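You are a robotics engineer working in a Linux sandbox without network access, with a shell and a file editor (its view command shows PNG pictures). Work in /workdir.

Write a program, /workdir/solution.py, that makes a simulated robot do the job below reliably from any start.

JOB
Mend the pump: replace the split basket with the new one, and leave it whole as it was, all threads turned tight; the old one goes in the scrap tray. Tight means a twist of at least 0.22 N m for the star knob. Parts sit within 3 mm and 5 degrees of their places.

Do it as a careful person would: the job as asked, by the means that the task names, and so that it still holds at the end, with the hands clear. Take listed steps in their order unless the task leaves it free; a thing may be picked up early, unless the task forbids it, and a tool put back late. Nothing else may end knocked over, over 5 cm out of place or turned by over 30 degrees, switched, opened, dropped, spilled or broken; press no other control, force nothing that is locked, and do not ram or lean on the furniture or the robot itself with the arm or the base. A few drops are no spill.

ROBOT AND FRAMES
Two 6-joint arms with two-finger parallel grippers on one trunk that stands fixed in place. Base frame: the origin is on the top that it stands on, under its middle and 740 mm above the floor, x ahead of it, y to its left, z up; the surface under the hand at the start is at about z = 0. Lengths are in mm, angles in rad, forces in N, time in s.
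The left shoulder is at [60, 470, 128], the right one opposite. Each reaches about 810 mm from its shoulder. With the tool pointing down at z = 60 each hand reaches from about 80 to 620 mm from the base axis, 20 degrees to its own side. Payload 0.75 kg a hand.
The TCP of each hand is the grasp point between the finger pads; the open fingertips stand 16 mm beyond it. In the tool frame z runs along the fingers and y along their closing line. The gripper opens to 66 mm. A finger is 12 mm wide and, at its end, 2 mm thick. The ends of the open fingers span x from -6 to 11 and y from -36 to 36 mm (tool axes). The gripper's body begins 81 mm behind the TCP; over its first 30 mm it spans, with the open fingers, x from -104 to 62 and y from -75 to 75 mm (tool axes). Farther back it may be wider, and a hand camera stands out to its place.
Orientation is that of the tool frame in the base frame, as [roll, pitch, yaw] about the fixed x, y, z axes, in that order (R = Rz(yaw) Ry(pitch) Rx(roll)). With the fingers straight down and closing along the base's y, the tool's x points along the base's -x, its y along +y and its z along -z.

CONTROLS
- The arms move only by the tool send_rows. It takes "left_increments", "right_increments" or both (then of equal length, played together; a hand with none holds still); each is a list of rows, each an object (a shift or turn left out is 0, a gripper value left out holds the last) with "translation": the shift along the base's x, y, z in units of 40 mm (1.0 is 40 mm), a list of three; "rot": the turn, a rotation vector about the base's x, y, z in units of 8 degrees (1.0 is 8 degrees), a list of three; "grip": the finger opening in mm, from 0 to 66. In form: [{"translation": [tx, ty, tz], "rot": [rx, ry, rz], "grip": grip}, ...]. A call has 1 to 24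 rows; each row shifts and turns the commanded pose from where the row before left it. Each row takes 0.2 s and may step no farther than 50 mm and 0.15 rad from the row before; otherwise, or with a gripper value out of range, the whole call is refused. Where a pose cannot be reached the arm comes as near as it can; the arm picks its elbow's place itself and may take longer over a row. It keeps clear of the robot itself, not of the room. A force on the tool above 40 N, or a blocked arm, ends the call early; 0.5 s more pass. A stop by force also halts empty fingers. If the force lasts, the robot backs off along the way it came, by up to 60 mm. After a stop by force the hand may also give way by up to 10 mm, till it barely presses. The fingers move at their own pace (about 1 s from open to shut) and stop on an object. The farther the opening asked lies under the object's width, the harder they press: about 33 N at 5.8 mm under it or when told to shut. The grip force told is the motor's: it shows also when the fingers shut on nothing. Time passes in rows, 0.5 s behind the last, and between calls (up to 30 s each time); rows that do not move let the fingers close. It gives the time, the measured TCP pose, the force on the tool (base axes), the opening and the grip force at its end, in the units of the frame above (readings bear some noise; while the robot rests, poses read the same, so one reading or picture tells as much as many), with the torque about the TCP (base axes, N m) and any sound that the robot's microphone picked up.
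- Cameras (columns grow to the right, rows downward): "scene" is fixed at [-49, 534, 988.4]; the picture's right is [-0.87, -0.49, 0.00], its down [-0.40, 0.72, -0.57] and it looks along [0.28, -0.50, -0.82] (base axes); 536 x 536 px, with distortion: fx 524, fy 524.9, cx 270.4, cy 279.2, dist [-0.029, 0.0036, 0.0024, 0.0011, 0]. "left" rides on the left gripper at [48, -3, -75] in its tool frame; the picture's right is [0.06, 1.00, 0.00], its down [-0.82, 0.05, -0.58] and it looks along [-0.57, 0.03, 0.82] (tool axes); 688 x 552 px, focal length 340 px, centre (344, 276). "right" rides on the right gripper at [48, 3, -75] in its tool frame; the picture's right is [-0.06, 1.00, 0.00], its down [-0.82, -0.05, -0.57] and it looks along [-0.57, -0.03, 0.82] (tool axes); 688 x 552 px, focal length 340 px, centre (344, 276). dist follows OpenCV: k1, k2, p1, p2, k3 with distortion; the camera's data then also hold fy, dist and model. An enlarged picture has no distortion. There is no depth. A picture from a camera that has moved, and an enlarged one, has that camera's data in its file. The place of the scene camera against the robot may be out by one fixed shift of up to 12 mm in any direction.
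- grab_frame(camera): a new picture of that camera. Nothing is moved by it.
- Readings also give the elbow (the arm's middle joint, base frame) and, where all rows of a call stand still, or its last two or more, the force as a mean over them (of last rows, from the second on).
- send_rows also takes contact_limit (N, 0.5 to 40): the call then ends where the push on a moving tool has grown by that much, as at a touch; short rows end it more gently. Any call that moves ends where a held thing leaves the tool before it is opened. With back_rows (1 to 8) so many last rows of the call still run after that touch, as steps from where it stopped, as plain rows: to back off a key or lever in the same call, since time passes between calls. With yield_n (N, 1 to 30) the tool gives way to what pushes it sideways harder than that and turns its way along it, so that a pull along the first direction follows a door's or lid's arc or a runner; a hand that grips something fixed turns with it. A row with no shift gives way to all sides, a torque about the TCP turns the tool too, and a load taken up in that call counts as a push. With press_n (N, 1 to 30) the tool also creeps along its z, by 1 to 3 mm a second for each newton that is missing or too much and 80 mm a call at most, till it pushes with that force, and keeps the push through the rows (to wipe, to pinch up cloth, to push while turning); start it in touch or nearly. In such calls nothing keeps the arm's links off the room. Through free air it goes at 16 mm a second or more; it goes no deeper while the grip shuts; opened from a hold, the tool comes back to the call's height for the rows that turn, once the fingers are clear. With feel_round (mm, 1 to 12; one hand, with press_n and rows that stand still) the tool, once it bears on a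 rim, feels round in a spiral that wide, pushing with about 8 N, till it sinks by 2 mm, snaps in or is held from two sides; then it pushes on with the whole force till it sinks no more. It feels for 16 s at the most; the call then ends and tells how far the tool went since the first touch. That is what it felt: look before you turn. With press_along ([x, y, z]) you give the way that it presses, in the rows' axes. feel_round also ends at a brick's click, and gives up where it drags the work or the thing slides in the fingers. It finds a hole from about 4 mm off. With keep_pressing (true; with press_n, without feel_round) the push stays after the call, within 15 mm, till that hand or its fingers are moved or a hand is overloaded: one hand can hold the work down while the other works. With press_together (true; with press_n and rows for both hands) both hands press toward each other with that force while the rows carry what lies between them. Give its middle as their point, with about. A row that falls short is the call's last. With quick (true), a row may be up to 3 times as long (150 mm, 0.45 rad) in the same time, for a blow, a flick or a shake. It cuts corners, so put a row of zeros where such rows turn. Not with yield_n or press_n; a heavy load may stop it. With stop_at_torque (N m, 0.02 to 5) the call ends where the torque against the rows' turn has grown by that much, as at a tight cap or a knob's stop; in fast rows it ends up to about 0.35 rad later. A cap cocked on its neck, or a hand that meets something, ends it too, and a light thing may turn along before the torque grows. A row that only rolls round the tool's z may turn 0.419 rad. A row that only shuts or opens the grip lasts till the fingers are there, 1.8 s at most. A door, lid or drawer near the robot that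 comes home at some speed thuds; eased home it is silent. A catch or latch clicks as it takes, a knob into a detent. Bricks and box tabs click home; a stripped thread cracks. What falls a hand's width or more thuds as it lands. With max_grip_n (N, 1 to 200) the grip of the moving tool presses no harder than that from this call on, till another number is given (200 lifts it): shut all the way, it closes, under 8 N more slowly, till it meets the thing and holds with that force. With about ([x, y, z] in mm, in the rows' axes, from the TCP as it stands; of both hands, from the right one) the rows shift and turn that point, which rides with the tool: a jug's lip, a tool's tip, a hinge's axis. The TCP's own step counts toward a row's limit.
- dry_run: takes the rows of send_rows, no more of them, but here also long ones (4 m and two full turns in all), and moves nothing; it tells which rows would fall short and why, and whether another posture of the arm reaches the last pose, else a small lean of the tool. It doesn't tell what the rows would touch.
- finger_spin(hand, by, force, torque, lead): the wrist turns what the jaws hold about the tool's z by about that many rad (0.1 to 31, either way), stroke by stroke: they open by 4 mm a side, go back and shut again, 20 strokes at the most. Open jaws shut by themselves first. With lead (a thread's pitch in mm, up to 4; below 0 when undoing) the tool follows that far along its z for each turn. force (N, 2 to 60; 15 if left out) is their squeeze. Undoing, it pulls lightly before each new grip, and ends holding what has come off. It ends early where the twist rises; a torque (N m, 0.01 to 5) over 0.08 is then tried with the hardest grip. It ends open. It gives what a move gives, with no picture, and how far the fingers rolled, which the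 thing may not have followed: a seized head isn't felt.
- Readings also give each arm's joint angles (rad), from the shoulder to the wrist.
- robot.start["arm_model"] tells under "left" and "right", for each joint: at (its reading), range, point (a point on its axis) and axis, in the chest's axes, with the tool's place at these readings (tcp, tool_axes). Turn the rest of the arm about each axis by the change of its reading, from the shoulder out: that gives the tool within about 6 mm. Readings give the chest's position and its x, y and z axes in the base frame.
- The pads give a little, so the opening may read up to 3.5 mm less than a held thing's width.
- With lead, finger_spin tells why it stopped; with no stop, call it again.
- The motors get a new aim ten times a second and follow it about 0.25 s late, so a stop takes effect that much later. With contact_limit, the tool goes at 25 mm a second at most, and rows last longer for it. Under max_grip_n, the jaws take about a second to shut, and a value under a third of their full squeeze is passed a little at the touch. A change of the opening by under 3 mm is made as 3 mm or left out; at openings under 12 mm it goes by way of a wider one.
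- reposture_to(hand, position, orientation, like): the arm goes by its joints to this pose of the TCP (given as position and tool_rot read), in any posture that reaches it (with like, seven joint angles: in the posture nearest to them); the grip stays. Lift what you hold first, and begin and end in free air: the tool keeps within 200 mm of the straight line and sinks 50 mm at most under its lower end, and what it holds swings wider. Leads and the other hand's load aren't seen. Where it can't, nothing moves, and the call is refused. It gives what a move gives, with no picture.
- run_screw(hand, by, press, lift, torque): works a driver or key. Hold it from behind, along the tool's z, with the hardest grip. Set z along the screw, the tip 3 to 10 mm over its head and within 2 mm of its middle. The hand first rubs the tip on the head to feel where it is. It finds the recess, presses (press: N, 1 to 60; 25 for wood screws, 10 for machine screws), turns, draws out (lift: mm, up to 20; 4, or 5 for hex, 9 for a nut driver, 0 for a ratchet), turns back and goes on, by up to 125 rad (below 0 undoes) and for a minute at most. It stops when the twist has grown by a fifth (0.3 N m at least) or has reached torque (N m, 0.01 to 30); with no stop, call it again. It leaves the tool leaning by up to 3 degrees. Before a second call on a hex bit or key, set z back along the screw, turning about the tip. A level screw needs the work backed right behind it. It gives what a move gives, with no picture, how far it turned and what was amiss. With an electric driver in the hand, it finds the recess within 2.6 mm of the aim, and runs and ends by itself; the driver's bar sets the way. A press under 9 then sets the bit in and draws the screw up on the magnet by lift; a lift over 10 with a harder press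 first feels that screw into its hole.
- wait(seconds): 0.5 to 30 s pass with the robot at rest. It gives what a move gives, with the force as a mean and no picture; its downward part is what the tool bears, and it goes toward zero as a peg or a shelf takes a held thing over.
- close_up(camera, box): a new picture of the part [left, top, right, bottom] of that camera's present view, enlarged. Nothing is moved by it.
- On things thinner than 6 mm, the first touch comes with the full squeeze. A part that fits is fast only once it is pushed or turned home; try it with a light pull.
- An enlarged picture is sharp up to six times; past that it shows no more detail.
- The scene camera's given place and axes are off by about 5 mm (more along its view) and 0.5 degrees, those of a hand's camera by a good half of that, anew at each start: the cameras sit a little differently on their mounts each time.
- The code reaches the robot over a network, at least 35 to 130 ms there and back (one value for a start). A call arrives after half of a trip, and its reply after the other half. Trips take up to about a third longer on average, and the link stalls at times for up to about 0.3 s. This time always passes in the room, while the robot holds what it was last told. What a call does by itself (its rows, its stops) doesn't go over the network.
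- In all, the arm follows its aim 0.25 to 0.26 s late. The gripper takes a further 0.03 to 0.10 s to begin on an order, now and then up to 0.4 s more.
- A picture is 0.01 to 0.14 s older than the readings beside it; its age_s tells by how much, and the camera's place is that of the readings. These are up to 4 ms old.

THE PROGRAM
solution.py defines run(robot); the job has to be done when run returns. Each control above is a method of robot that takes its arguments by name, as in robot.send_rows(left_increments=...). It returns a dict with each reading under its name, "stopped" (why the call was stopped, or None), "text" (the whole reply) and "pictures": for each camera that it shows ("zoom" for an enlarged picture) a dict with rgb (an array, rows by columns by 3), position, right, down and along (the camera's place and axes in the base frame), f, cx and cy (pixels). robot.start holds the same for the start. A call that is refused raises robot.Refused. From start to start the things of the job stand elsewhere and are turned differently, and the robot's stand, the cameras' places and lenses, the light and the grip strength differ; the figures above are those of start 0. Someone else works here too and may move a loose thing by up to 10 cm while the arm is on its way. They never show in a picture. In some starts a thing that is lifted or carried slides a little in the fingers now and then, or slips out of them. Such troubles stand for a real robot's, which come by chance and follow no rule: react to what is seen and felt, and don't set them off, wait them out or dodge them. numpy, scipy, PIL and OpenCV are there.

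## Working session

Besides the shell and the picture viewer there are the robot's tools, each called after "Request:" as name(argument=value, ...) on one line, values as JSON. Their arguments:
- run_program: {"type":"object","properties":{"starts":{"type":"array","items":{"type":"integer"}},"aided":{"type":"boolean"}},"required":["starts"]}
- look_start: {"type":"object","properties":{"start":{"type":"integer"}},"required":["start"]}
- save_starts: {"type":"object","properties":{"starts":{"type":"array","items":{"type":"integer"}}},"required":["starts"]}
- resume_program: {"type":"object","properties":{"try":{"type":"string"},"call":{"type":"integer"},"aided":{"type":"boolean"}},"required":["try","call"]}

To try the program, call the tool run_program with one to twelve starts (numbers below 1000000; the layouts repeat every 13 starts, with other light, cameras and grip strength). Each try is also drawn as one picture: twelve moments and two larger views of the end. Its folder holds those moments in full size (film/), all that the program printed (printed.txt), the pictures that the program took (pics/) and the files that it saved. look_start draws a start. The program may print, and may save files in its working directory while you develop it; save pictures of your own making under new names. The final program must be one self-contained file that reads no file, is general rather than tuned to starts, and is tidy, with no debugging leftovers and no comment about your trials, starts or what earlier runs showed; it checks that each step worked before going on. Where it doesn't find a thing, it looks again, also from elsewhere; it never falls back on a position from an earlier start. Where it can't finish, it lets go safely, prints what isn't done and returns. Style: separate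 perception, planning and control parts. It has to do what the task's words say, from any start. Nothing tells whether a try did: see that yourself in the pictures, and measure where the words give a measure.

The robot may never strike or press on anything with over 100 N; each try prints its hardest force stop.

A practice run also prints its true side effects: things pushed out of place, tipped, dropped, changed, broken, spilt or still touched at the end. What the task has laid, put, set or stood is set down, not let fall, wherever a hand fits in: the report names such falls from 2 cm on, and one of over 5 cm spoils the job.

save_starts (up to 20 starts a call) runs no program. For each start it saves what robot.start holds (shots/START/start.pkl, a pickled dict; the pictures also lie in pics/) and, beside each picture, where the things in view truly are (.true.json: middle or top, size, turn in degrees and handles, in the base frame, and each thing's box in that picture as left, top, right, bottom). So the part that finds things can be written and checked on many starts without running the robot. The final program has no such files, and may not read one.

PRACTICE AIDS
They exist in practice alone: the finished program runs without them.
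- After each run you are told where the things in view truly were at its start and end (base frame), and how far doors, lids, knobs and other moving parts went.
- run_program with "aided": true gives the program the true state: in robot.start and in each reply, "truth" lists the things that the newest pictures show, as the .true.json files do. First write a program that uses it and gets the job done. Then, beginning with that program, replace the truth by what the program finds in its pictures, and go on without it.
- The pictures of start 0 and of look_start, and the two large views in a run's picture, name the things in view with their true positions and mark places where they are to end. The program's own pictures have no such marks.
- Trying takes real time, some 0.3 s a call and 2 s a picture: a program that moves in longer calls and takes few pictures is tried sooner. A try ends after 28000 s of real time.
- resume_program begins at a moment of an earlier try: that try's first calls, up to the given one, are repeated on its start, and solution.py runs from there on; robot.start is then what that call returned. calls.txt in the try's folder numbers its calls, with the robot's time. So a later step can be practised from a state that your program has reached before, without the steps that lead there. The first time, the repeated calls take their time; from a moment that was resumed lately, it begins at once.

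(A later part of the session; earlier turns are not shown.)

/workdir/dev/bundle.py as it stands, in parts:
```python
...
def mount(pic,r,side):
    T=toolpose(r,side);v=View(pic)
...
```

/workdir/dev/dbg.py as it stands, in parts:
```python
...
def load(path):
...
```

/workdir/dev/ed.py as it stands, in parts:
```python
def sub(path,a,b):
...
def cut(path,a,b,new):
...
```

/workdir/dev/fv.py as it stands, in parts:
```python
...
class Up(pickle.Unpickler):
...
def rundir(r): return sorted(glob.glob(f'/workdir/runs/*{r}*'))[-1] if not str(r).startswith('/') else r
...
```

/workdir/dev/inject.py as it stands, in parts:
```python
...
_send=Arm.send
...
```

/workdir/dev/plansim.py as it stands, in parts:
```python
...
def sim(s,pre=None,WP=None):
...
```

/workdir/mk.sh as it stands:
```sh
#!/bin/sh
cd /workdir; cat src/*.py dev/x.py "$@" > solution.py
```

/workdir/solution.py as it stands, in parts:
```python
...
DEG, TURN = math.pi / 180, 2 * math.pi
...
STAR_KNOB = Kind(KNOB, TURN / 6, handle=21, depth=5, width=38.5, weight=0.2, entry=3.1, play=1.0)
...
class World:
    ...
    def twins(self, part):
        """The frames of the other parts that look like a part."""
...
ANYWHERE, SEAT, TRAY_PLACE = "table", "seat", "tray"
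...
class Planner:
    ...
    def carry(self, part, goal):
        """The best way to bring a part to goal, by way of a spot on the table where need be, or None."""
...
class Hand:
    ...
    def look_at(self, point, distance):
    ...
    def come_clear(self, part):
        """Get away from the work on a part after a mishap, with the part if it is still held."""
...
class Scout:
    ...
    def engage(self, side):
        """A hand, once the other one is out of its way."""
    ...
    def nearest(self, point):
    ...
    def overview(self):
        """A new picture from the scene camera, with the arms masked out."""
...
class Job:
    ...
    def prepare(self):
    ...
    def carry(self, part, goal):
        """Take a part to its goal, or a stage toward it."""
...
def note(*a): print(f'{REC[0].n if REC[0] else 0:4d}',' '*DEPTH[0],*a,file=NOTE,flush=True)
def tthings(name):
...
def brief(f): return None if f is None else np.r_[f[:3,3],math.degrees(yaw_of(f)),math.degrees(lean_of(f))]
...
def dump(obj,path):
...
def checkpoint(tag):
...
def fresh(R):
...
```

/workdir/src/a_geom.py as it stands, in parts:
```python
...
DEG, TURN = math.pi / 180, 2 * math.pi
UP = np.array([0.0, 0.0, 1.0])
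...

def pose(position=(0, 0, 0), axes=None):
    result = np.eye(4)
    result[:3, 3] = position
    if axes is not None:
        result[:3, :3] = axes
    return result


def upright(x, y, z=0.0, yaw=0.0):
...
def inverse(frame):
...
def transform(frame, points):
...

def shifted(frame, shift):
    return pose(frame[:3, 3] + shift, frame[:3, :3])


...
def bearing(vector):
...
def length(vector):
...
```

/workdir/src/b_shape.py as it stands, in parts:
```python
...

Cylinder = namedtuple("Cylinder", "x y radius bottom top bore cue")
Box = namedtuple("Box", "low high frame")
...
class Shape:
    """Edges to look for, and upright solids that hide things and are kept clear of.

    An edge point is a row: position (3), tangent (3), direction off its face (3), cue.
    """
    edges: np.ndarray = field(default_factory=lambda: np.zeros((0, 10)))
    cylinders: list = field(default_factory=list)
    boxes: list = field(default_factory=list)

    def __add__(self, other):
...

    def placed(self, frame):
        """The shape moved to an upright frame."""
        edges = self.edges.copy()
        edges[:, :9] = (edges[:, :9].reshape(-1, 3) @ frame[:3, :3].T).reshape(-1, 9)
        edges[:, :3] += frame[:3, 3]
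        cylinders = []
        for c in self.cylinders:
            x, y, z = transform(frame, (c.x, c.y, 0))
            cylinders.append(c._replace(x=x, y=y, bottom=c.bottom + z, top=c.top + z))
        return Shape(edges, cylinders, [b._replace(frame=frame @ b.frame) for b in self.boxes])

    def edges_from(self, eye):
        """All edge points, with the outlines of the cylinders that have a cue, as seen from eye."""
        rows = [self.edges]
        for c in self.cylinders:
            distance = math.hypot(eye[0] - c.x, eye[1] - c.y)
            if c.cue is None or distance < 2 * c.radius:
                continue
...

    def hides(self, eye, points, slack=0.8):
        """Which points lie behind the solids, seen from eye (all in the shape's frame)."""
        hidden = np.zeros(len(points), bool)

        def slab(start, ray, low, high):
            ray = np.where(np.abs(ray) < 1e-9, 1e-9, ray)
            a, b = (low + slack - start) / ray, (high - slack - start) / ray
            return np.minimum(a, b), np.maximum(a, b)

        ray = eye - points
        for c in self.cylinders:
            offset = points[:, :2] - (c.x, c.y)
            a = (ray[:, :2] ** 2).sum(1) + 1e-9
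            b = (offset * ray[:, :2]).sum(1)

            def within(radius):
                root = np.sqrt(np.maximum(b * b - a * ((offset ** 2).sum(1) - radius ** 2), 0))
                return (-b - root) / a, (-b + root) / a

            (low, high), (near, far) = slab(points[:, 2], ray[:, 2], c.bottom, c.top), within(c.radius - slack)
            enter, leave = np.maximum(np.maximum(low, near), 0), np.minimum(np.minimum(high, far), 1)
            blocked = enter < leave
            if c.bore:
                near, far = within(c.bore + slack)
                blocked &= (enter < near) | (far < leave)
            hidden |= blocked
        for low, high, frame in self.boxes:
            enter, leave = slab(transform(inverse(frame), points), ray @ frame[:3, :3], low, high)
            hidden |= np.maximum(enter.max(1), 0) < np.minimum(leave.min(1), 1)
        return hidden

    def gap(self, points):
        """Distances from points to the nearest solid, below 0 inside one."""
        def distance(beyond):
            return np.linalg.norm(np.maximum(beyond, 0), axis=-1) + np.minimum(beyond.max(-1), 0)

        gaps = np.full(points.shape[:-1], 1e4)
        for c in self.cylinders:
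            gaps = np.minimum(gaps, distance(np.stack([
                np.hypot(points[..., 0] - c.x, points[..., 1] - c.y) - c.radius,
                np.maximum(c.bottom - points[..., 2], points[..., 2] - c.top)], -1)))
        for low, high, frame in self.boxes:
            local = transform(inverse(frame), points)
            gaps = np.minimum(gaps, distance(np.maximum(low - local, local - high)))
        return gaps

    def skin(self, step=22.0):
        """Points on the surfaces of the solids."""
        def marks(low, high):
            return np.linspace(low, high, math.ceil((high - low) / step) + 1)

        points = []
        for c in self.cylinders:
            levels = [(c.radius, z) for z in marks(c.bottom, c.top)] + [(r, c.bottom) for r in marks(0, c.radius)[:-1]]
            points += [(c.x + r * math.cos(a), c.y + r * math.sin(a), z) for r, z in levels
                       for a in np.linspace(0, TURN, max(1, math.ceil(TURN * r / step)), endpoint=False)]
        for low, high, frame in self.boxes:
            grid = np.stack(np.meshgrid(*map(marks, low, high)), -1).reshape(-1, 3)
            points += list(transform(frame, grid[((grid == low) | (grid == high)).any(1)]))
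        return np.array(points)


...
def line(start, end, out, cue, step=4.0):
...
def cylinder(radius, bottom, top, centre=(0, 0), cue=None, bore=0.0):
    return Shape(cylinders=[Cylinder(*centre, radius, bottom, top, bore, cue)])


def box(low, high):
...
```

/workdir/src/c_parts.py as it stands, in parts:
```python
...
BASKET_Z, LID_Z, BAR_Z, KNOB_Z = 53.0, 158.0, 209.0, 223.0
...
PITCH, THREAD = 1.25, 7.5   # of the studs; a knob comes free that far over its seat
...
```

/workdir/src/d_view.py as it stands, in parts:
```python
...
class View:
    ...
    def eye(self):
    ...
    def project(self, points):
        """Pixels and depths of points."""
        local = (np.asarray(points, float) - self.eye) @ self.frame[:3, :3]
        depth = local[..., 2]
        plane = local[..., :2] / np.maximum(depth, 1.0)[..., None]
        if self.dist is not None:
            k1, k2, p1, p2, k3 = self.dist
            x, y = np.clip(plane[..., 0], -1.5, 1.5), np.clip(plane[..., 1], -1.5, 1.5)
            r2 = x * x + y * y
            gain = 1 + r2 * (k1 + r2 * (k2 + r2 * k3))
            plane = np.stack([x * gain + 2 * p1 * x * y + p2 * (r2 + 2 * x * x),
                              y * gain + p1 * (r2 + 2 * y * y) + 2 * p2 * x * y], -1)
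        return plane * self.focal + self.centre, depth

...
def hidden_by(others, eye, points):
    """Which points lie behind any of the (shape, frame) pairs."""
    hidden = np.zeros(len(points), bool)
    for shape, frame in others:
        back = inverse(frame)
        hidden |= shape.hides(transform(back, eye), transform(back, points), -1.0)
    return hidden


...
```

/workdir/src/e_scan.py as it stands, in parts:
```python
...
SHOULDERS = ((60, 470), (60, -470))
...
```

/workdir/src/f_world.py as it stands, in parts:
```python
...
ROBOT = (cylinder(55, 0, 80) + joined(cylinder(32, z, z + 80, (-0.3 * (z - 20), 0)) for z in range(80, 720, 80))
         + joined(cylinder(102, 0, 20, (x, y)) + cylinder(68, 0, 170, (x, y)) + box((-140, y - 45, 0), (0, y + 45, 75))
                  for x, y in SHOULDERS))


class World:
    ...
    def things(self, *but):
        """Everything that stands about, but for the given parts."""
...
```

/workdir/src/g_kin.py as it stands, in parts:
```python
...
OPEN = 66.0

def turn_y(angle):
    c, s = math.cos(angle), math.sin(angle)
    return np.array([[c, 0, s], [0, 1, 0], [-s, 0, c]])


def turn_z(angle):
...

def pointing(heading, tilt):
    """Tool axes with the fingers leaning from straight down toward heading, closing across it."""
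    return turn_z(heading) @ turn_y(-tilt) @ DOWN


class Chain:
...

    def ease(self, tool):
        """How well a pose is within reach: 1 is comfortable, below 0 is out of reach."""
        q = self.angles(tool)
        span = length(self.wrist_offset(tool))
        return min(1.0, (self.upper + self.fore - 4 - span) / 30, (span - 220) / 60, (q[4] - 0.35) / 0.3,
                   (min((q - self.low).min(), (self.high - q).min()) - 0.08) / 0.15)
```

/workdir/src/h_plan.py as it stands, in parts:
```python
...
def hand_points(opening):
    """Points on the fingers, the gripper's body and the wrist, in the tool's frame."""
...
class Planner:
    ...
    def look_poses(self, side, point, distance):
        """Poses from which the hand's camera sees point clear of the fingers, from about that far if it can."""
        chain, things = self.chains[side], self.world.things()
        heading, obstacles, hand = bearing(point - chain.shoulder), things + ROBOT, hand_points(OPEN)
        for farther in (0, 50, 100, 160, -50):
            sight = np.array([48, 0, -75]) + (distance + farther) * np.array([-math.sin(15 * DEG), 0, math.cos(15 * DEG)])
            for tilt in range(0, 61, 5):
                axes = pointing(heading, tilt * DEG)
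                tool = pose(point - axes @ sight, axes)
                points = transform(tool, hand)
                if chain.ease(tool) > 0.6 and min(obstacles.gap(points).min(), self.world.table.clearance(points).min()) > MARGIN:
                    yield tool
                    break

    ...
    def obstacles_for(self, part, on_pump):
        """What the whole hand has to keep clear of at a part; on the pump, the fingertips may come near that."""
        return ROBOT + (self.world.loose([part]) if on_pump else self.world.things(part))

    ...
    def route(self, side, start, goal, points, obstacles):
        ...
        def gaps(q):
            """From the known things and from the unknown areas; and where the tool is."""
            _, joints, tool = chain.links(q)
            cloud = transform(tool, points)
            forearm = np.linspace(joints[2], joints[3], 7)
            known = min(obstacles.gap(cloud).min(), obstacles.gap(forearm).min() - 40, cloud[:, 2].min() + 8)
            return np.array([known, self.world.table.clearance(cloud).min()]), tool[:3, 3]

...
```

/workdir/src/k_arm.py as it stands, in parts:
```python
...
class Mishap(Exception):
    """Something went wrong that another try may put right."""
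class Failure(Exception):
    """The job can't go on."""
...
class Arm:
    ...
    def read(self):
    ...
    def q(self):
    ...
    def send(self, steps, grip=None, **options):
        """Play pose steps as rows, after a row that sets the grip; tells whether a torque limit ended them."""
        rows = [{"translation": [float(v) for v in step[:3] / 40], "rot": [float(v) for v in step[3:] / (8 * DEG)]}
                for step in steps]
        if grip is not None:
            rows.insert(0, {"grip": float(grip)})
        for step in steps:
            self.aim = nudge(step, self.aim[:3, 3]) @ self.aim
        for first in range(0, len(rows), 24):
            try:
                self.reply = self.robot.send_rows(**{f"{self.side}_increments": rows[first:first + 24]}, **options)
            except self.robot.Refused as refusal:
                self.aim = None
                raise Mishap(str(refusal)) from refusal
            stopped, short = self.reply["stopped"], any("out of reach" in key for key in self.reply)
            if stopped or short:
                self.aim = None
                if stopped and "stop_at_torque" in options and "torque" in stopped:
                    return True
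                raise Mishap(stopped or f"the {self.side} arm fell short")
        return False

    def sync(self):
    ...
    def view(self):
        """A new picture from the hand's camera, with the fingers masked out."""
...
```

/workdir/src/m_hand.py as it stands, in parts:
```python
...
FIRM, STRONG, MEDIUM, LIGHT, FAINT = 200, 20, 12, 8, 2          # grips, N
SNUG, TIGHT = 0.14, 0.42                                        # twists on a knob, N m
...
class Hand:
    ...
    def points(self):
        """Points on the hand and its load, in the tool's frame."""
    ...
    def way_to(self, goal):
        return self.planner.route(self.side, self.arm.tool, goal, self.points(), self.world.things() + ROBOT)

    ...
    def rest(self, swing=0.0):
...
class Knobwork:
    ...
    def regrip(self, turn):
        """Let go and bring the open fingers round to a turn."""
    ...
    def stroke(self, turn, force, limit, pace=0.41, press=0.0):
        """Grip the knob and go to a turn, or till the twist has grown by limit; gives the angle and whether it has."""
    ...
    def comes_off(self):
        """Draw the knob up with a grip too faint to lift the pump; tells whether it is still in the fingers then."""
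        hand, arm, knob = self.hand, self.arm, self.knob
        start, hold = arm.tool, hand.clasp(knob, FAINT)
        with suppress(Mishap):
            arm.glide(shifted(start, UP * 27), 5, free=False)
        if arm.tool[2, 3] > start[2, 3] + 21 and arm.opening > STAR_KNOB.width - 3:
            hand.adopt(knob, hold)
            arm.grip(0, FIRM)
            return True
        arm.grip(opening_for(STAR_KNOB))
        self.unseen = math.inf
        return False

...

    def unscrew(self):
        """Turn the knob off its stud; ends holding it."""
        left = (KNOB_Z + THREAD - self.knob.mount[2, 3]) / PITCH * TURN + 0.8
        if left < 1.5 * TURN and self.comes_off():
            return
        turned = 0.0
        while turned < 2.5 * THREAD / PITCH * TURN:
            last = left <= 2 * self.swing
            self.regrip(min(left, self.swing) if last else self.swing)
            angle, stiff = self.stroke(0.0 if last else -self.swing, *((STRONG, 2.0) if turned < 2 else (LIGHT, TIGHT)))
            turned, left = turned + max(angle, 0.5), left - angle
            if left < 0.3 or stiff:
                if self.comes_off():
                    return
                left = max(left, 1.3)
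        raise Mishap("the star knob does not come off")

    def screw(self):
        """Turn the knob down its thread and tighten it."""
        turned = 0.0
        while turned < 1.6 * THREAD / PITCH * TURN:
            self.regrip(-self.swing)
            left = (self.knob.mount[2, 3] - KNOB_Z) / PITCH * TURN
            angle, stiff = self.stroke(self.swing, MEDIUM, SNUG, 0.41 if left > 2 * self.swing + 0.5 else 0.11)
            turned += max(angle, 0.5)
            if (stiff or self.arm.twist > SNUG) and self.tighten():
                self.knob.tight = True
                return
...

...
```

```bash
cd /workdir; cp -r src bak/src_027; cat > /tmp/e2.py <<'E'
exec(open('/workdir/dev/ed.py').read())
# elbow and side limits
sub('src/g_kin.py', '''    def ease(self, tool):''', '''    def elbow_room(self, q):
        """How much farther the elbow may swing out beside or behind the shoulder, where a wall may stand."""
        x, y = self.upper * math.sin(q[1]) * turn_z(q[0])[:2, 0]
        return min(110 - y * np.sign(self.shoulder[1]), 160 + x)

    def ease(self, tool):''')
sub('src/g_kin.py', '''(min((q - self.low).min(), (self.high - q).min()) - 0.08) / 0.15)''',
 '''(min((q - self.low).min(), (self.high - q).min()) - 0.08) / 0.15, (self.elbow_room(q) - 10) / 40)''')
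sub('src/f_world.py', '''                  for x, y in SHOULDERS))
''', '''                  for x, y in SHOULDERS))
NO_GO = ROBOT + box((-900, 690, -100), (900, 990, 990)) + box((-900, -990, -100), (900, -690, 990))   # with what lies past its sides
''')
sub('src/h_plan.py', 'things + ROBOT, hand_points(OPEN)', 'things + NO_GO, hand_points(OPEN)')
sub('src/h_plan.py', 'return ROBOT + (self.world.loose', 'return NO_GO + (self.world.loose')
sub('src/h_plan.py', 'obstacles.gap(forearm).min() - 40, cloud[:, 2].min() + 8)', 'obstacles.gap(forearm).min() - 40, cloud[:, 2].min() + 8, chain.elbow_room(q))')
sub('src/m_hand.py', 'self.world.things() + ROBOT)', 'self.world.things() + NO_GO)')
sub('src/k_arm.py', '''                    return True
                raise Mishap(stopped''', '''                    return True
                if stopped and "arm on something" in stopped:
                    raise Failure(f"the {self.side} arm is blocked")
                raise Mishap(stopped''')
sub('src/z_main.py', '''            with suppress(Mishap):
                self.empty_hand''', '''            with suppress(Mishap, Failure):
                self.empty_hand''')
sub('src/z_main.py', '''            with suppress(Mishap):
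                hand.rest()''', '''            with suppress(Mishap, Failure):
                hand.rest()''')
# unscrewing
cut('src/m_hand.py', '    def unscrew(self):', '    def screw(self):', '''    def unscrew(self):
        """Turn the knob off its stud, never letting go of it where it may be free; ends holding it."""
        left, unsure = (KNOB_Z + THREAD - self.knob.mount[2, 3]) / PITCH * TURN + 0.8, 1.6
        if left < 1.5 * TURN and self.comes_off():
            return
        turned = 0.0
        while turned < 2.5 * THREAD / PITCH * TURN:
            start, last = min(left, self.swing), left < max(self.swing, unsure + 0.2)
            self.regrip(start)
            angle, stiff = self.stroke(0.0 if last else max(-self.swing, start - left + unsure),
                                       *((STRONG, 2.0) if turned < 2 else (LIGHT, TIGHT)))
            turned, left = turned + max(angle, 0.5), left - angle
            if last or stiff:
                if self.comes_off():
                    return
                left = max(left, 1.3)
        raise Mishap("the star knob does not come off")

''')
# solids in any pose
sub('src/b_shape.py', 'Cylinder = namedtuple("Cylinder", "x y radius bottom top bore cue")', 'Cylinder = namedtuple("Cylinder", "radius bottom top bore cue frame")')
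sub('src/b_shape.py', 'Edges to look for, and upright solids', 'Edges to look for, and solids')
cut('src/b_shape.py', '    def placed(self, frame):', '    def hides(', '''    def placed(self, frame):
        edges = self.edges.copy()
        edges[:, :9] = (edges[:, :9].reshape(-1, 3) @ frame[:3, :3].T).reshape(-1, 9)
        edges[:, :3] += frame[:3, 3]
        return Shape(edges, *([s._replace(frame=frame @ s.frame) for s in solids] for solids in (self.cylinders, self.boxes)))

    def edges_from(self, eye):
        """All edge points, with the outlines of the cylinders that have a cue, as seen from eye."""
        rows = [self.edges]
        for c in self.cylinders:
            offset = within(c.frame, eye)[:2]
            for side in (-1, 1) if c.cue is not None and length(offset) > 2 * c.radius else ():
                out = turn_z(bearing(offset) + side * math.acos(c.radius / length(offset)))[:, 0]
                rows.append(line(c.radius * out + UP * c.bottom, c.radius * out + UP * c.top, out, c.cue, 2.5).placed(c.frame).edges)
        return np.vstack(rows)

''')
cut('src/b_shape.py', '        ray = eye - points\n', '            enter, leave = np.maximum(np.maximum(low, near)', '''        for c in self.cylinders:
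            start, ray = within(c.frame, points), (eye - points) @ c.frame[:3, :3]
            a = (ray[:, :2] ** 2).sum(1) + 1e-9
            b = (start[:, :2] * ray[:, :2]).sum(1)

            def inside(radius):
                root = np.sqrt(np.maximum(b * b - a * ((start[:, :2] ** 2).sum(1) - radius ** 2), 0))
                return (-b - root) / a, (-b + root) / a

            (low, high), (near, far) = slab(start[:, 2], ray[:, 2], c.bottom, c.top), inside(c.radius - slack)
''')
sub('src/b_shape.py', 'near, far = within(c.bore + slack)', 'near, far = inside(c.bore + slack)')
sub('src/b_shape.py', 'slab(transform(inverse(frame), points), ray @ frame[:3, :3], low, high)', 'slab(within(frame, points), (eye - points) @ frame[:3, :3], low, high)')
sub('src/b_shape.py', '''            gaps = np.minimum(gaps, distance(np.stack([
                np.hypot(points[..., 0] - c.x, points[..., 1] - c.y) - c.radius,
                np.maximum(c.bottom - points[..., 2], points[..., 2] - c.top)], -1)))
        for low, high, frame in self.boxes:
            local = transform(inverse(frame), points)
''', '''            local = within(c.frame, points)
            gaps = np.minimum(gaps, distance(np.stack([np.hypot(local[..., 0], local[..., 1]) - c.radius,
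                                                       np.maximum(c.bottom - local[..., 2], local[..., 2] - c.top)], -1)))
        for low, high, frame in self.boxes:
            local = within(frame, points)
''')
sub('src/b_shape.py', '''            points += [(c.x + r * math.cos(a), c.y + r * math.sin(a), z) for r, z in levels
                       for a in np.linspace(0, TURN, max(1, math.ceil(TURN * r / step)), endpoint=False)]''',
'''            points += list(transform(c.frame, [(r * math.cos(a), r * math.sin(a), z) for r, z in levels for a in
                                               np.linspace(0, TURN, max(1, math.ceil(TURN * r / step)), endpoint=False)]))''')
sub('src/b_shape.py', 'Cylinder(*centre, radius, bottom, top, bore, cue)', 'Cylinder(radius, bottom, top, bore, cue, pose((*centre, 0)))')
s=open('/workdir/src/g_kin.py').read();i=s.index('def turn_y');j=s.index('def pointing');turns=s[i:j]
open('/workdir/src/g_kin.py','w').write(s[:i]+s[j:])
sub('src/a_geom.py','def pose(position', turns+'def pose(position')
sub('src/a_geom.py','def shifted(frame', '''def within(frame, points):
    """Points in a frame's own axes."""
    return (points - frame[:3, 3]) @ frame[:3, :3]


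def shifted(frame''')
E
python3 /tmp/e2.py; grep -n "transform(inverse(" src/*.py; cat dev/drops.py dev/plansim.py dev/fv.py dev/env.py
```

```text
src/d_view.py:87:    eye = transform(inverse(frame), view.eye)
src/e_scan.py:47:        edges = shape.edges[in_sight(shape, shape.edges, transform(inverse(upright(*centre, yaw)), view.eye))]
src/h_plan.py:131:        gap = min(obstacles.gap(points).min(), body[:, 2].min(), PUMP.gap(transform(inverse(self.world.pump), body)).min())
src/z_main.py:113:        return np.abs(transform(inverse(self.world.tray.frame), part.frame[:3, 3])[:2]).max() < 40
def landed(job,part):
    T=[t for t in tthings(part.name) if 'centre' in t]
    tw=[f[:3,3] for f in job.world.twins(part)] if part.kind is STAR_KNOB else []
    T=[t for t in T if all(length((np.array(t['centre'])-w)[:2])>22 for w in tw)]
    return min(T,key=lambda t:length((np.array(t['centre'])-part.trail)[:2]),default=None)
def main(R):
    job=fresh(R);job.prepare();sc=job.scout
    for part,goal in job.steps[:6]:
        note('=====',part.name,goal)
        try: job.carry(part,goal)
        except (Mishap,Failure) as e:
            if 'left the tool' not in str(e):
                if part.mount is not None: return
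                continue
            try:
                sc.hand.come_clear(part)
                for h in job.hands.values(): h.rest()
                sc.overview();checkpoint('dropscene');t=landed(job,part);note('SEEN scene pic',R.pics,t)
                for k,d in enumerate((400,280)):
                    p=part.trail*(1,1,0) if t is None or k==0 else np.array(t['centre'])
                    if p[2]<-50: break
                    with suppress(Mishap):
                        sc.engage(sc.nearest(p)).look_at(p,d);checkpoint('droplook');t=landed(job,part) or t;note('SEEN',sc.hand.side,'pic',R.pics,t)
                note('LANDED',part.name,'trail',part.trail,'pump',brief(job.world.pump),None if t is None else (t['centre'],t['yaw'],t['tilt'],t['foot_top_z']))
                if t is not None and -5<t['foot_top_z'][0]<40: part.frame=upright(*t['centre'][:2],0,t['yaw']*DEG)
            except Mishap as e: note('X',e)
exec(open('/workdir/dev/env.py').read())
import time,sys
def setup(s):
    st=pickle.load(open(f'/workdir/shots/{s}/start.pkl','rb'));W=World();W.pump=truth(s,'strainer lid');W.new.frame=truth(s,'new basket');W.tray.frame=truth(s,'scrap tray')
    v=View(st['pictures']['scene']);f=search_shape(v,W.pump_shape(),W.pump,spread(15,15,.1,.01,.01,.01),radius=21);v.frame=W.pump@inverse(f.frame)@v.frame
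    W.table.observe(v,1,W.things(),W.things()+ROBOT);return W,Planner(W,{k:Chain(st,k) for k in('left','right')})
def sim(s,pre=None,WP=None):
    W,P=WP or setup(s);out=[];t0=time.time()
    if pre: pre(W)
    L=[t for t in truth(s) if t['name']=='leaflet'];leaf=Shape()
    for t in L: leaf=joined(box((-210,-96+z*.72,z),(210,97,z+20)) for z in range(0,260,20)).placed(upright(*t['centre'][:2],0,t['yaw']*DEG))
    worst=1e3;out.append(str(P.keep_berths()))
    for part,goal in [(k,ANYWHERE) for k in W.knobs+[W.bar,W.lid]]+[(W.old,TRAY_PLACE)]+[(k,SEAT) for k in [W.new,W.lid,W.bar]+W.knobs]:
        for leg in range(3):
            c=P.carry(part,goal)
            if c is None: out.append(part.name+' NONE');return out
            src=W.frame_of(part);on=part.mount is not None
            dst=c.relay if c.relay is not None else P.places(c.side,part,c.hold,goal)[0][1];to=goal==SEAT and c.relay is None
            part.mount=part.frame=None
            a,b=shifted(src@inverse(c.hold),UP*lift_for(part,on)),shifted(dst@inverse(c.hold),UP*lift_for(part,to))
            pts=np.vstack([P.hands[part.kind],transform(c.hold,part.kind.shape.skin())])
            r=P.route(c.side,a,b,pts,W.things()+ROBOT);ch=P.chains[c.side]
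            if r:
                Q=[ch.angles(x) for x in [src@inverse(c.hold),a]+r+[dst@inverse(c.hold)]]
                worst=min([worst]+[leaf.gap(transform(ch.tool(q),pts)).min() for u,w in zip(Q,Q[1:]) for q in np.linspace(u,w,8)])
            if to: part.mount=inverse(W.pump)@dst
            else: part.frame=dst
            out.append(f"{part.name.split()[-1][:3]}:{c.side[0]}{math.degrees(math.acos(min(1,-c.hold[2,2]))):.0f}c{c.cost:.0f}"+(f"@{dst[0,3]:.0f},{dst[1,3]:.0f}" if not to and goal!=TRAY_PLACE else '')+('R' if c.relay is not None else '')+f"/{len(r) if r else 'X'}")
            if c.relay is None:break
    return out+[f'leaf{worst:.0f}',f'{time.time()-t0:.0f}s']
if __name__=='__main__':
    for s in map(int,sys.argv[1:]): print(s,' '.join(sim(s)),flush=True)
exec(open('/workdir/dev/env.py').read())
import sys
G=globals()
class Up(pickle.Unpickler):
    def persistent_load(s,k): return None if k=='@robot' else G[k]
def rundir(r): return sorted(glob.glob(f'/workdir/runs/*{r}*'))[-1] if not str(r).startswith('/') else r
def fits(r): return Up(open(rundir(r)+'/fits.pkl','rb')).load()
def ckpt(r,pat): return Up(open(sorted(glob.glob(rundir(r)+'/ck/*'+pat+'*'))[-1],'rb')).load()
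def pics(r): return [p for p in sorted(glob.glob(rundir(r)+'/pics/*.png')) if not os.path.basename(p).startswith('000')]
def fview(r,f):
    v=View(load(pics(r)[f[1]-1]),f[3]);v.blocked=np.unpackbits(f[4])[:v.blocked.size].reshape(v.blocked.shape);return v
def fdraw(r,f,scale=1,which=7,gain=1.3):
    v=fview(r,f);im=draw(v,[(f[5],f[which],f[10])],scale,gain);cv2.putText(im,f'{f[0]} p{f[1]} {f[2]} {f[8]:.2f}/{f[9]}',(5,20),0,.7,(255,255,0),2);return im
if __name__=='__main__':
    r=sys.argv[1];F=fits(r);want=[int(a) for a in sys.argv[2:]]
    sheet([fdraw(r,f) for f in F if f[1] in want],cols=3,scale=1 if len(want)<3 else .75)
import glob
for _f in sorted(glob.glob('/workdir/src/*.py'))+['/workdir/dev/dbg.py','/workdir/dev/bundle.py']:
    exec(compile(open(_f).read(),_f,'exec'))
```

```bash
cd /workdir; cat > /tmp/e3.py <<'E'
exec(open('/workdir/dev/ed.py').read())
sub('src/d_view.py','eye = transform(inverse(frame), view.eye)','eye = within(frame, view.eye)')
sub('src/d_view.py','''        back = inverse(frame)
        hidden |= shape.hides(transform(back, eye), transform(back, points), -1.0)''','''        hidden |= shape.hides(within(frame, eye), within(frame, points), -1.0)''')
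sub('src/d_view.py','local = (np.asarray(points, float) - self.eye) @ self.frame[:3, :3]','local = within(self.frame, points)')
sub('src/e_scan.py','transform(inverse(upright(*centre, yaw)), view.eye)','within(upright(*centre, yaw), view.eye)')
sub('src/h_plan.py','transform(inverse(self.world.pump), body)','within(self.world.pump, body)')
sub('src/z_main.py','transform(inverse(self.world.tray.frame), part.frame[:3, 3])','within(self.world.tray.frame, part.frame[:3, 3])')
sub('dev/plansim.py','pts,W.things()+ROBOT)','pts,W.things()+NO_GO)')
E
python3 /tmp/e3.py; cat > dev/ps2.py <<'E'
exec(open('/workdir/dev/fv.py').read().split("if __name__")[0])
exec(open('/workdir/dev/plansim.py').read().split("if __name__")[0].split('\n',1)[1])
for r in sys.argv[1:]:
    n,J=Up(open(sorted(glob.glob(rundir(r)+'/ck/*star_knob_table*'))[0],'rb')).load()
    s=int(r.split('start')[1])%13
    print(r,'L',s,' '.join(sim(s,WP=(J.world,J.planner))),flush=True)
E
(OMP_NUM_THREADS=1 python3 dev/ps2.py 027_start{52,53,54,55,56,57,58} > /tmp/o1 2>&1 &  OMP_NUM_THREADS=1 python3 dev/ps2.py 027_start{59,60,61,62,63} 025_start38 >/tmp/o2 2>&1; wait); cat /tmp/o1 /tmp/o2
```

```text
027_start52 L 0 True kno:r16c35@480,-440/2 kno:l0c10@120,120/2 bar:l20c27@340,460/3 lid:r16c15@440,-200/3 bas:l28c25/2 bas:r20c26/2 lid:r16c15/3 bar:l16c31/3 kno:r16c36/2 kno:l0c11/2 leaf61 30s
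027_start53 L 1 True kno:l0c0@440,360/2 kno:l0c1@480,180/3 bar:l0c10@420,440/2 lid:l0c2@360,260/3 bas:l24c21/3 bas:r0c76@20,-140R/2 bas:l24c46/2 lid:l0c2/3 bar:l0c16/2 kno:l0c0/2 kno:l0c2/3 leaf1000 20s
027_start54 L 2 True kno:r6c20@520,-260/2 kno:r20c44@420,-280/3 bar:r24c33@120,160/2 lid:r20c19@460,-420/2 bas:r20c57R/3 bas:l0c5/1 bas:r20c31/3 lid:r16c19/2 bar:r24c33/2 kno:r8c21/2 kno:r20c47/3 leaf70 21s
027_start55 L 3 True kno:r4c15@580,-320/2 kno:r0c1@420,-460/2 bar:r0c7@620,-420/2 lid:r8c8@360,-360/2 bas:l28c23/2 bas:r12c18/2 lid:r8c8/2 bar:r0c9/2 kno:r4c15/2 kno:r0c1/2 leaf77 16s
027_start56 L 4 True kno:r8c23@60,-160/3 kno:r0c0@560,-380/2 bar:r0c3@480,-500/3 lid:r4c6@520,-180/2 bas:l28c26/2 bas:r8c20/3 lid:r4c6/2 bar:r0c3/2 kno:r8c23/2 kno:r0c0/2 leaf78 18s
027_start57 L 5 True kno:r6c22@560,-240/2 kno:r0c4@360,-200/3 bar:r0c6@300,-520/3 lid:r8c8@620,-440/2 bas:l24c18/2 bas:r12c19/2 lid:r8c8/2 bar:r0c8/2 kno:r8c22/3 kno:r0c8/3 leaf1000 18s
027_start58 L 6 True kno:r20c42@480,-140/2 kno:r0c11@260,-360/4 bar:r4c15@100,-100/3 lid:r16c14@140,120/2 bas:l28c26/2 bas:r20c25/3 lid:r16c14/2 bar:r8c15/3 kno:r20c45/2 kno:r0c20/3 leaf1000 30s
027_start59 L 7 True kno:l14c32@160,120/2 kno:r0c4@260,-320/4 bar:r0c1@60,-200/3 lid:r0c0@540,-300/3 bas:l32c41/2 bas:r0c15/3 lid:r0c0/3 bar:r0c1/3 kno:r12c37/2 kno:r0c6/3 leaf1000 21s
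027_start60 L 8 True kno:l24c52@120,120/3 kno:r6c19@460,-220/3 bar:l16c30@40,180/3 lid:r24c27@400,-380/2 bas:l24c20/2 bas:r28c40/3 lid:r24c31/2 bar:l16c34/3 kno:l24c57/2 kno:r8c20/3 leaf72 44s
027_start61 L 9 True kno:l0c3@240,280/2 kno:l0c4@280,440/2 bar:l0c4@400,60/3 lid:l0c2@420,500/3 bas:l0c5/2 bas:r32c51/3 lid:l0c2/3 bar:l0c4/3 kno:l0c6/2 kno:l0c9/2 leaf1000 16s
027_start62 L 10 True kno:r2c13@420,-60/2 kno:r0c0@480,-540/2 bar:r0c2@480,-160/3 lid:r0c0@480,-360/2 bas:l36c35/2 bas:r0c9/3 lid:r0c0/2 bar:r0c2/3 kno:r4c14/2 kno:r0c0/2 leaf95 18s
027_start63 L 11 True kno:l0c11@400,260/4 kno:l0c7@420,480/3 bar:l0c5@340,540/3 lid:l4c5@340,380/3 bas:l0c59R/4 bas:r0c19/2 bas:l4c27/4 lid:l4c5/3 bar:l0c6/3 kno:l0c14/4 kno:l0c14/3 leaf1000 44s
025_start38 L 12 True kno:l0c4@280,420/2 kno:l0c8@240,300/3 bar:l0c5@420,120/3 lid:l0c1@400,500/2 bas:l0c3/3 bas:r12c82@40,-160R/3 bas:l32c52/2 lid:l0c1/3 bar:l0c6/2 kno:l0c8/2 kno:l0c14/3 leaf1000 23s
```

```bash
cd /workdir; cat > dev/drops.py <<'E'
VIEWS=[]
def landed(job,part):
    T=[t for t in tthings(part.name) if 'centre' in t]
    tw=[f[:3,3] for f in job.world.twins(part)] if part.kind is STAR_KNOB else []
    T=[t for t in T if all(length((np.array(t['centre'])-w)[:2])>22 for w in tw)]
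    return min(T,key=lambda t:length((np.array(t['centre'])-part.trail)[:2]),default=None)
def keepview(job,tag,view,part,t,drop):
    import copy
    w=job.world
    VIEWS.append(dict(drop=drop,tag=tag,name=part.name,png=cv2.imencode('.png',view.rgb)[1],focal=view.focal,centre=view.centre,dist=view.dist,frame=view.frame.copy(),blocked=np.packbits(view.blocked),
       truth=t,trail=part.trail,pump=w.pump,parts=[(p.mount,p.frame) for p in w.parts],index=w.parts.index(part),bare=np.packbits(w.table.bare)))
    pickle.dump(VIEWS,open('views.pkl','wb'))
def main(R):
    job=fresh(R);job.prepare();sc=job.scout;w=job.world
    for drop,(part,goal) in enumerate([(w.new,ANYWHERE)]+job.steps[:5]):
        note('=====',part.name,goal)
        try: job.carry(part,goal)
        except (Mishap,Failure) as e:
            if 'left the tool' not in str(e):
                if part.mount is not None: return
                continue
            try:
                sc.hand.come_clear(part)
                for h in job.hands.values(): h.rest()
                v=sc.overview();checkpoint('dropscene');t=landed(job,part);note('SEEN scene pic',R.pics,t);first=len(VIEWS);keepview(job,'scene',v,part,t,drop)
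                for k,d in enumerate((400,280,200)):
                    p=part.trail*(1,1,0) if t is None or k==0 else np.array(t['centre'])
                    if p[2]<-50: break
                    with suppress(Mishap):
                        v=sc.engage(sc.nearest(p)).look_at(p,d);t=landed(job,part) or t;note('SEEN',sc.hand.side,'pic',R.pics,t);keepview(job,str(d),v,part,t,drop)
                for v in VIEWS[first:]: v['truth']=t
                note('LANDED',part.name,'trail',part.trail,'pump',brief(job.world.pump),None if t is None else (t['centre'],t['yaw'],t['tilt'],t['foot_top_z']))
                if t is not None and t['centre'][2]>0 and t['centre'][2]<80: part.frame=upright(*t['centre'][:2],0,t['yaw']*DEG)
                elif t is not None and length((np.array(t['centre'])-(w.pump@part.seat)[:3,3])[:2])<30 and part is not w.old: return
            except Mishap as e: note('X',e)
    pickle.dump(VIEWS,open('views.pkl','wb'))
E
sed -i 's/k=int(DROP\[.rng.\].integers(0,len(steps)-2))/k=int(DROP["rng"].integers(1,min(len(steps)-2,9)))/' dev/inject.py; ./mk.sh dev/inject.py dev/drops.py; python3 -m py_compile solution.py
```

```text
(no output)
```

Request:
run_program(starts=[66,68,69,70,71,74,75,76], aided=true)

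```text
start 66: the program ran to its end; ended at 537 s after 276 calls; force stops 0; side effects: pump basket old was dropped, not set down; picture: runs/028_start66/film.png
truly, at the start (base frame, mm): pool pump middle [179.0, 27.0, 117.0], turned -92.0 degrees; new basket middle [367.0, -331.0, 64.0], turned -114.0 degrees; strainer lid middle [183.0, 100.0, 184.0], turned -92.0 degrees; clamp bar middle [183.0, 100.0, 216.0], turned -2.0 degrees; star knob middle [99.0, 103.0, 237.0], turned -92.0 degrees; star knob middle [266.0, 96.0, 237.0], turned -92.0 degrees; split basket middle [183.0, 100.0, 117.0], turned -92.0 degrees; scrap tray top [420.0, -12.0, 4.0], turned 120.0 degrees
truly, at the end (base frame, mm): 
truly, parts that move: garden sliding door slides from 0 (shut) to 1250 (open) mm: 1250 at the start, 1250 to 1250 on the way, 1250 at the end
real 429 steps left 10

start 68: the program ran to its end; ended at 648 s after 298 calls; force stops 0; side effects: pump knob on the floor; pump basket old was dropped, not set down; picture: runs/028_start68/film.png
truly, at the start (base frame, mm): pool pump middle [199.0, -110.0, 117.0], turned -98.0 degrees; new basket middle [459.0, -138.0, 64.0], turned 78.0 degrees; strainer lid middle [209.0, -38.0, 184.0], turned -98.0 degrees; clamp bar middle [209.0, -38.0, 216.0], turned -8.0 degrees; star knob middle [126.0, -27.0, 237.0], turned -98.0 degrees; star knob middle [292.0, -49.0, 237.0], turned -98.0 degrees; split basket middle [209.0, -38.0, 117.0], turned -98.0 degrees; scrap tray top [431.0, 130.0, 4.0], turned 73.0 degrees; leaflet middle [644.0, 360.0, 133.0], turned -91.0 degrees
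truly, at the end (base frame, mm): 
real 576 steps left 10

start 69: the program ran to its end; ended at 656 s after 274 calls; force stops 0; side effects: none; picture: runs/028_start69/film.png
truly, at the start (base frame, mm): pool pump middle [236.0, -118.0, 117.0], turned -82.0 degrees; new basket middle [340.0, -390.0, 64.0], turned -94.0 degrees; strainer lid middle [226.0, -46.0, 184.0], turned -82.0 degrees; clamp bar middle [226.0, -46.0, 216.0], turned 8.0 degrees; star knob middle [143.0, -57.0, 237.0], turned -82.0 degrees; star knob middle [310.0, -35.0, 237.0], turned -82.0 degrees; split basket middle [226.0, -46.0, 117.0], turned -82.0 degrees; scrap tray top [400.0, 185.0, 4.0], turned -90.0 degrees; garden sliding door middle [567.0, 763.0, 394.0], slid to 1250.0 (shut 0.0, open 1250.0); leaflet middle [617.0, 316.0, 133.0], turned -88.0 degrees; scrap tray middle [400.0, 185.0, 18.0], turned -90.0 degrees
truly, at the end (base frame, mm): pool pump middle [236.0, -118.0, 117.0], turned -82.0 degrees; new basket middle [257.0, -459.0, 46.0], turned -96.0 degrees; strainer lid middle [227.0, -46.0, 184.0], turned -82.0 degrees; clamp bar middle [228.0, -48.0, 228.0], turned 9.0 degrees; star knob middle [483.0, -132.0, 16.0], turned -21.0 degrees; split basket middle [227.0, -46.0, 117.0], turned -82.0 degrees; scrap tray top [400.0, 185.0, 4.0], turned -90.0 degrees; garden sliding door middle [567.0, 763.0, 394.0], slid to 1250.0 (shut 0.0, open 1250.0); leaflet middle [617.0, 316.0, 133.0], turned -88.0 degrees
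truly, parts that move: garden sliding door slides from 0 (shut) to 1250 (open) mm: 1250 at the start, 1250 to 1250 on the way, 1250 at the end
real 599 steps left 10

start 70: the program ran to its end; ended at 660 s after 277 calls; force stops 0; side effects: pump knob on the floor; pump basket old was dropped, not set down; picture: runs/028_start70/film.png
truly, at the start (base frame, mm): pool pump middle [191.0, -97.0, 117.0], turned -85.0 degrees; new basket middle [431.0, -334.0, 64.0], turned -77.0 degrees; strainer lid middle [184.0, -24.0, 184.0], turned -85.0 degrees; clamp bar middle [184.0, -24.0, 216.0], turned 5.0 degrees; star knob middle [101.0, -32.0, 237.0], turned -85.0 degrees; star knob middle [268.0, -16.0, 237.0], turned -85.0 degrees; split basket middle [184.0, -24.0, 117.0], turned -85.0 degrees; scrap tray top [400.0, 185.0, 4.0], turned -90.0 degrees; garden sliding door middle [567.0, 763.0, 394.0], slid to 1250.0 (shut 0.0, open 1250.0); scrap tray middle [400.0, 185.0, 18.0], turned -90.0 degrees
truly, at the end (base frame, mm): pool pump middle [191.0, -97.0, 117.0], turned -85.0 degrees; new basket middle [431.0, -334.0, 64.0], turned -77.0 degrees; strainer lid middle [309.0, 53.0, 31.0], turned -35.0 degrees; clamp bar middle [189.0, -112.0, 187.0], turned 13.0 degrees; star knob middle [499.0, 327.0, 20.0], turned 0.0 degrees; split basket middle [181.0, 209.0, 46.0], turned -87.0 degrees; scrap tray top [402.0, 187.0, 4.0], turned -90.0 degrees; scrap tray middle [402.0, 187.0, 18.0], turned -90.0 degrees
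truly, parts that move: garden sliding door slides from 0 (shut) to 1250 (open) mm: 1250 at the start, 1250 to 1250 on the way, 1250 at the end
real 608 steps left 10

start 71: the program ran to its end; ended at 694 s after 291 calls; force stops 0; side effects: pump knob on the floor; picture: runs/028_start71/film.png
truly, at the start (base frame, mm): pool pump middle [272.0, -103.0, 117.0], turned -85.0 degrees; new basket middle [339.0, -468.0, 64.0], turned -84.0 degrees; strainer lid middle [265.0, -30.0, 184.0], turned -85.0 degrees; clamp bar middle [265.0, -30.0, 216.0], turned 5.0 degrees; star knob middle [182.0, -38.0, 237.0], turned -85.0 degrees; star knob middle [349.0, -22.0, 237.0], turned -85.0 degrees; split basket middle [265.0, -30.0, 117.0], turned -85.0 degrees; scrap tray top [400.0, 185.0, 4.0], turned -90.0 degrees; garden sliding door middle [567.0, 763.0, 394.0], slid to 1250.0 (shut 0.0, open 1250.0); scrap tray middle [400.0, 185.0, 18.0], turned -90.0 degrees
truly, at the end (base frame, mm): pool pump middle [272.0, -103.0, 117.0], turned -84.0 degrees; new basket middle [357.0, -446.0, 64.0], turned -58.0 degrees; strainer lid middle [274.0, -26.0, 189.0], turned -84.0 degrees; clamp bar middle [184.0, 150.0, 7.0], turned 15.0 degrees; star knob middle [616.0, -333.0, 16.0], turned -53.0 degrees; split basket middle [265.0, -30.0, 117.0], turned -84.0 degrees; scrap tray top [400.0, 185.0, 4.0], turned -90.0 degrees; scrap tray middle [400.0, 185.0, 18.0], turned -90.0 degrees; garden sliding door middle [567.0, 763.0, 394.0], slid to 1250.0 (shut 0.0, open 1250.0)
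truly, parts that move: garden sliding door slides from 0 (shut) to 1250 (open) mm: 1250 at the start, 1250 to 1250 on the way, 1250 at the end
real 608 steps left 10

start 74: the program ran to its end; ended at 451 s after 248 calls; force stops 0; side effects: pump knob on the floor; pump lid is still touched; picture: runs/028_start74/film.png
truly, at the start (base frame, mm): pool pump middle [186.0, 13.0, 117.0], turned -88.0 degrees; new basket middle [383.0, -212.0, 64.0], turned -4.0 degrees; strainer lid middle [184.0, 86.0, 184.0], turned -88.0 degrees; clamp bar middle [184.0, 86.0, 216.0], turned 2.0 degrees; star knob middle [100.0, 83.0, 237.0], turned -88.0 degrees; star knob middle [268.0, 88.0, 237.0], turned -88.0 degrees; split basket middle [184.0, 86.0, 117.0], turned -88.0 degrees; scrap tray top [400.0, 285.0, 4.0], turned -90.0 degrees; scrap tray middle [400.0, 285.0, 18.0], turned -90.0 degrees
truly, at the end (base frame, mm): 
real 395 steps left 10

start 75: the program ran to its end; ended at 446 s after 238 calls; force stops 0; side effects: pump lid is still touched; picture: runs/028_start75/film.png
truly, at the start (base frame, mm): pool pump middle [237.0, -148.0, 117.0], turned -63.0 degrees; new basket middle [296.0, -483.0, 64.0], turned -90.0 degrees; strainer lid middle [204.0, -83.0, 184.0], turned -63.0 degrees; clamp bar middle [204.0, -83.0, 216.0], turned 27.0 degrees; star knob middle [129.0, -121.0, 237.0], turned -63.0 degrees; star knob middle [280.0, -46.0, 237.0], turned -63.0 degrees; split basket middle [204.0, -83.0, 117.0], turned -63.0 degrees; scrap tray top [400.0, 185.0, 4.0], turned -90.0 degrees; garden sliding door middle [567.0, 763.0, 394.0], slid to 1250.0 (shut 0.0, open 1250.0); scrap tray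 middle [400.0, 185.0, 18.0], turned -90.0 degrees; leaflet middle [624.0, 262.0, 133.0], turned -86.0 degrees
truly, at the end (base frame, mm): 
truly, parts that move: garden sliding door slides from 0 (shut) to 1250 (open) mm: 1250 at the start, 1250 to 1250 on the way, 1250 at the end
real 387 steps left 10

start 76: the program ran to its end; ended at 517 s after 259 calls; force stops 0; side effects: pump basket old was dropped, not set down; picture: runs/028_start76/film.png
truly, at the start (base frame, mm): pool pump middle [250.0, 153.0, 117.0], turned 135.0 degrees; new basket middle [-44.0, 135.0, 64.0], turned -27.0 degrees; strainer lid middle [302.0, 102.0, 184.0], turned 135.0 degrees; clamp bar middle [302.0, 102.0, 216.0], turned -135.0 degrees; star knob middle [361.0, 161.0, 237.0], turned 135.0 degrees; star knob middle [243.0, 42.0, 237.0], turned 135.0 degrees; split basket middle [302.0, 102.0, 117.0], turned 135.0 degrees; scrap tray top [0.0, -185.0, 4.0], turned 90.0 degrees
truly, at the end (base frame, mm): pool pump middle [250.0, 154.0, 117.0], turned 136.0 degrees; new basket middle [-188.0, 163.0, 64.0], turned -86.0 degrees; strainer lid middle [-171.0, 65.0, 31.0], turned -32.0 degrees; clamp bar middle [283.0, 268.0, 7.0], turned 151.0 degrees; star knob middle [368.0, 146.0, 16.0], turned -57.0 degrees; star knob middle [-42.0, 368.0, 15.0], turned -85.0 degrees; split basket middle [302.0, 103.0, 117.0], turned 49.0 degrees; scrap tray top [0.0, -185.0, 4.0], turned 90.0 degrees
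real 475 steps left 10
```

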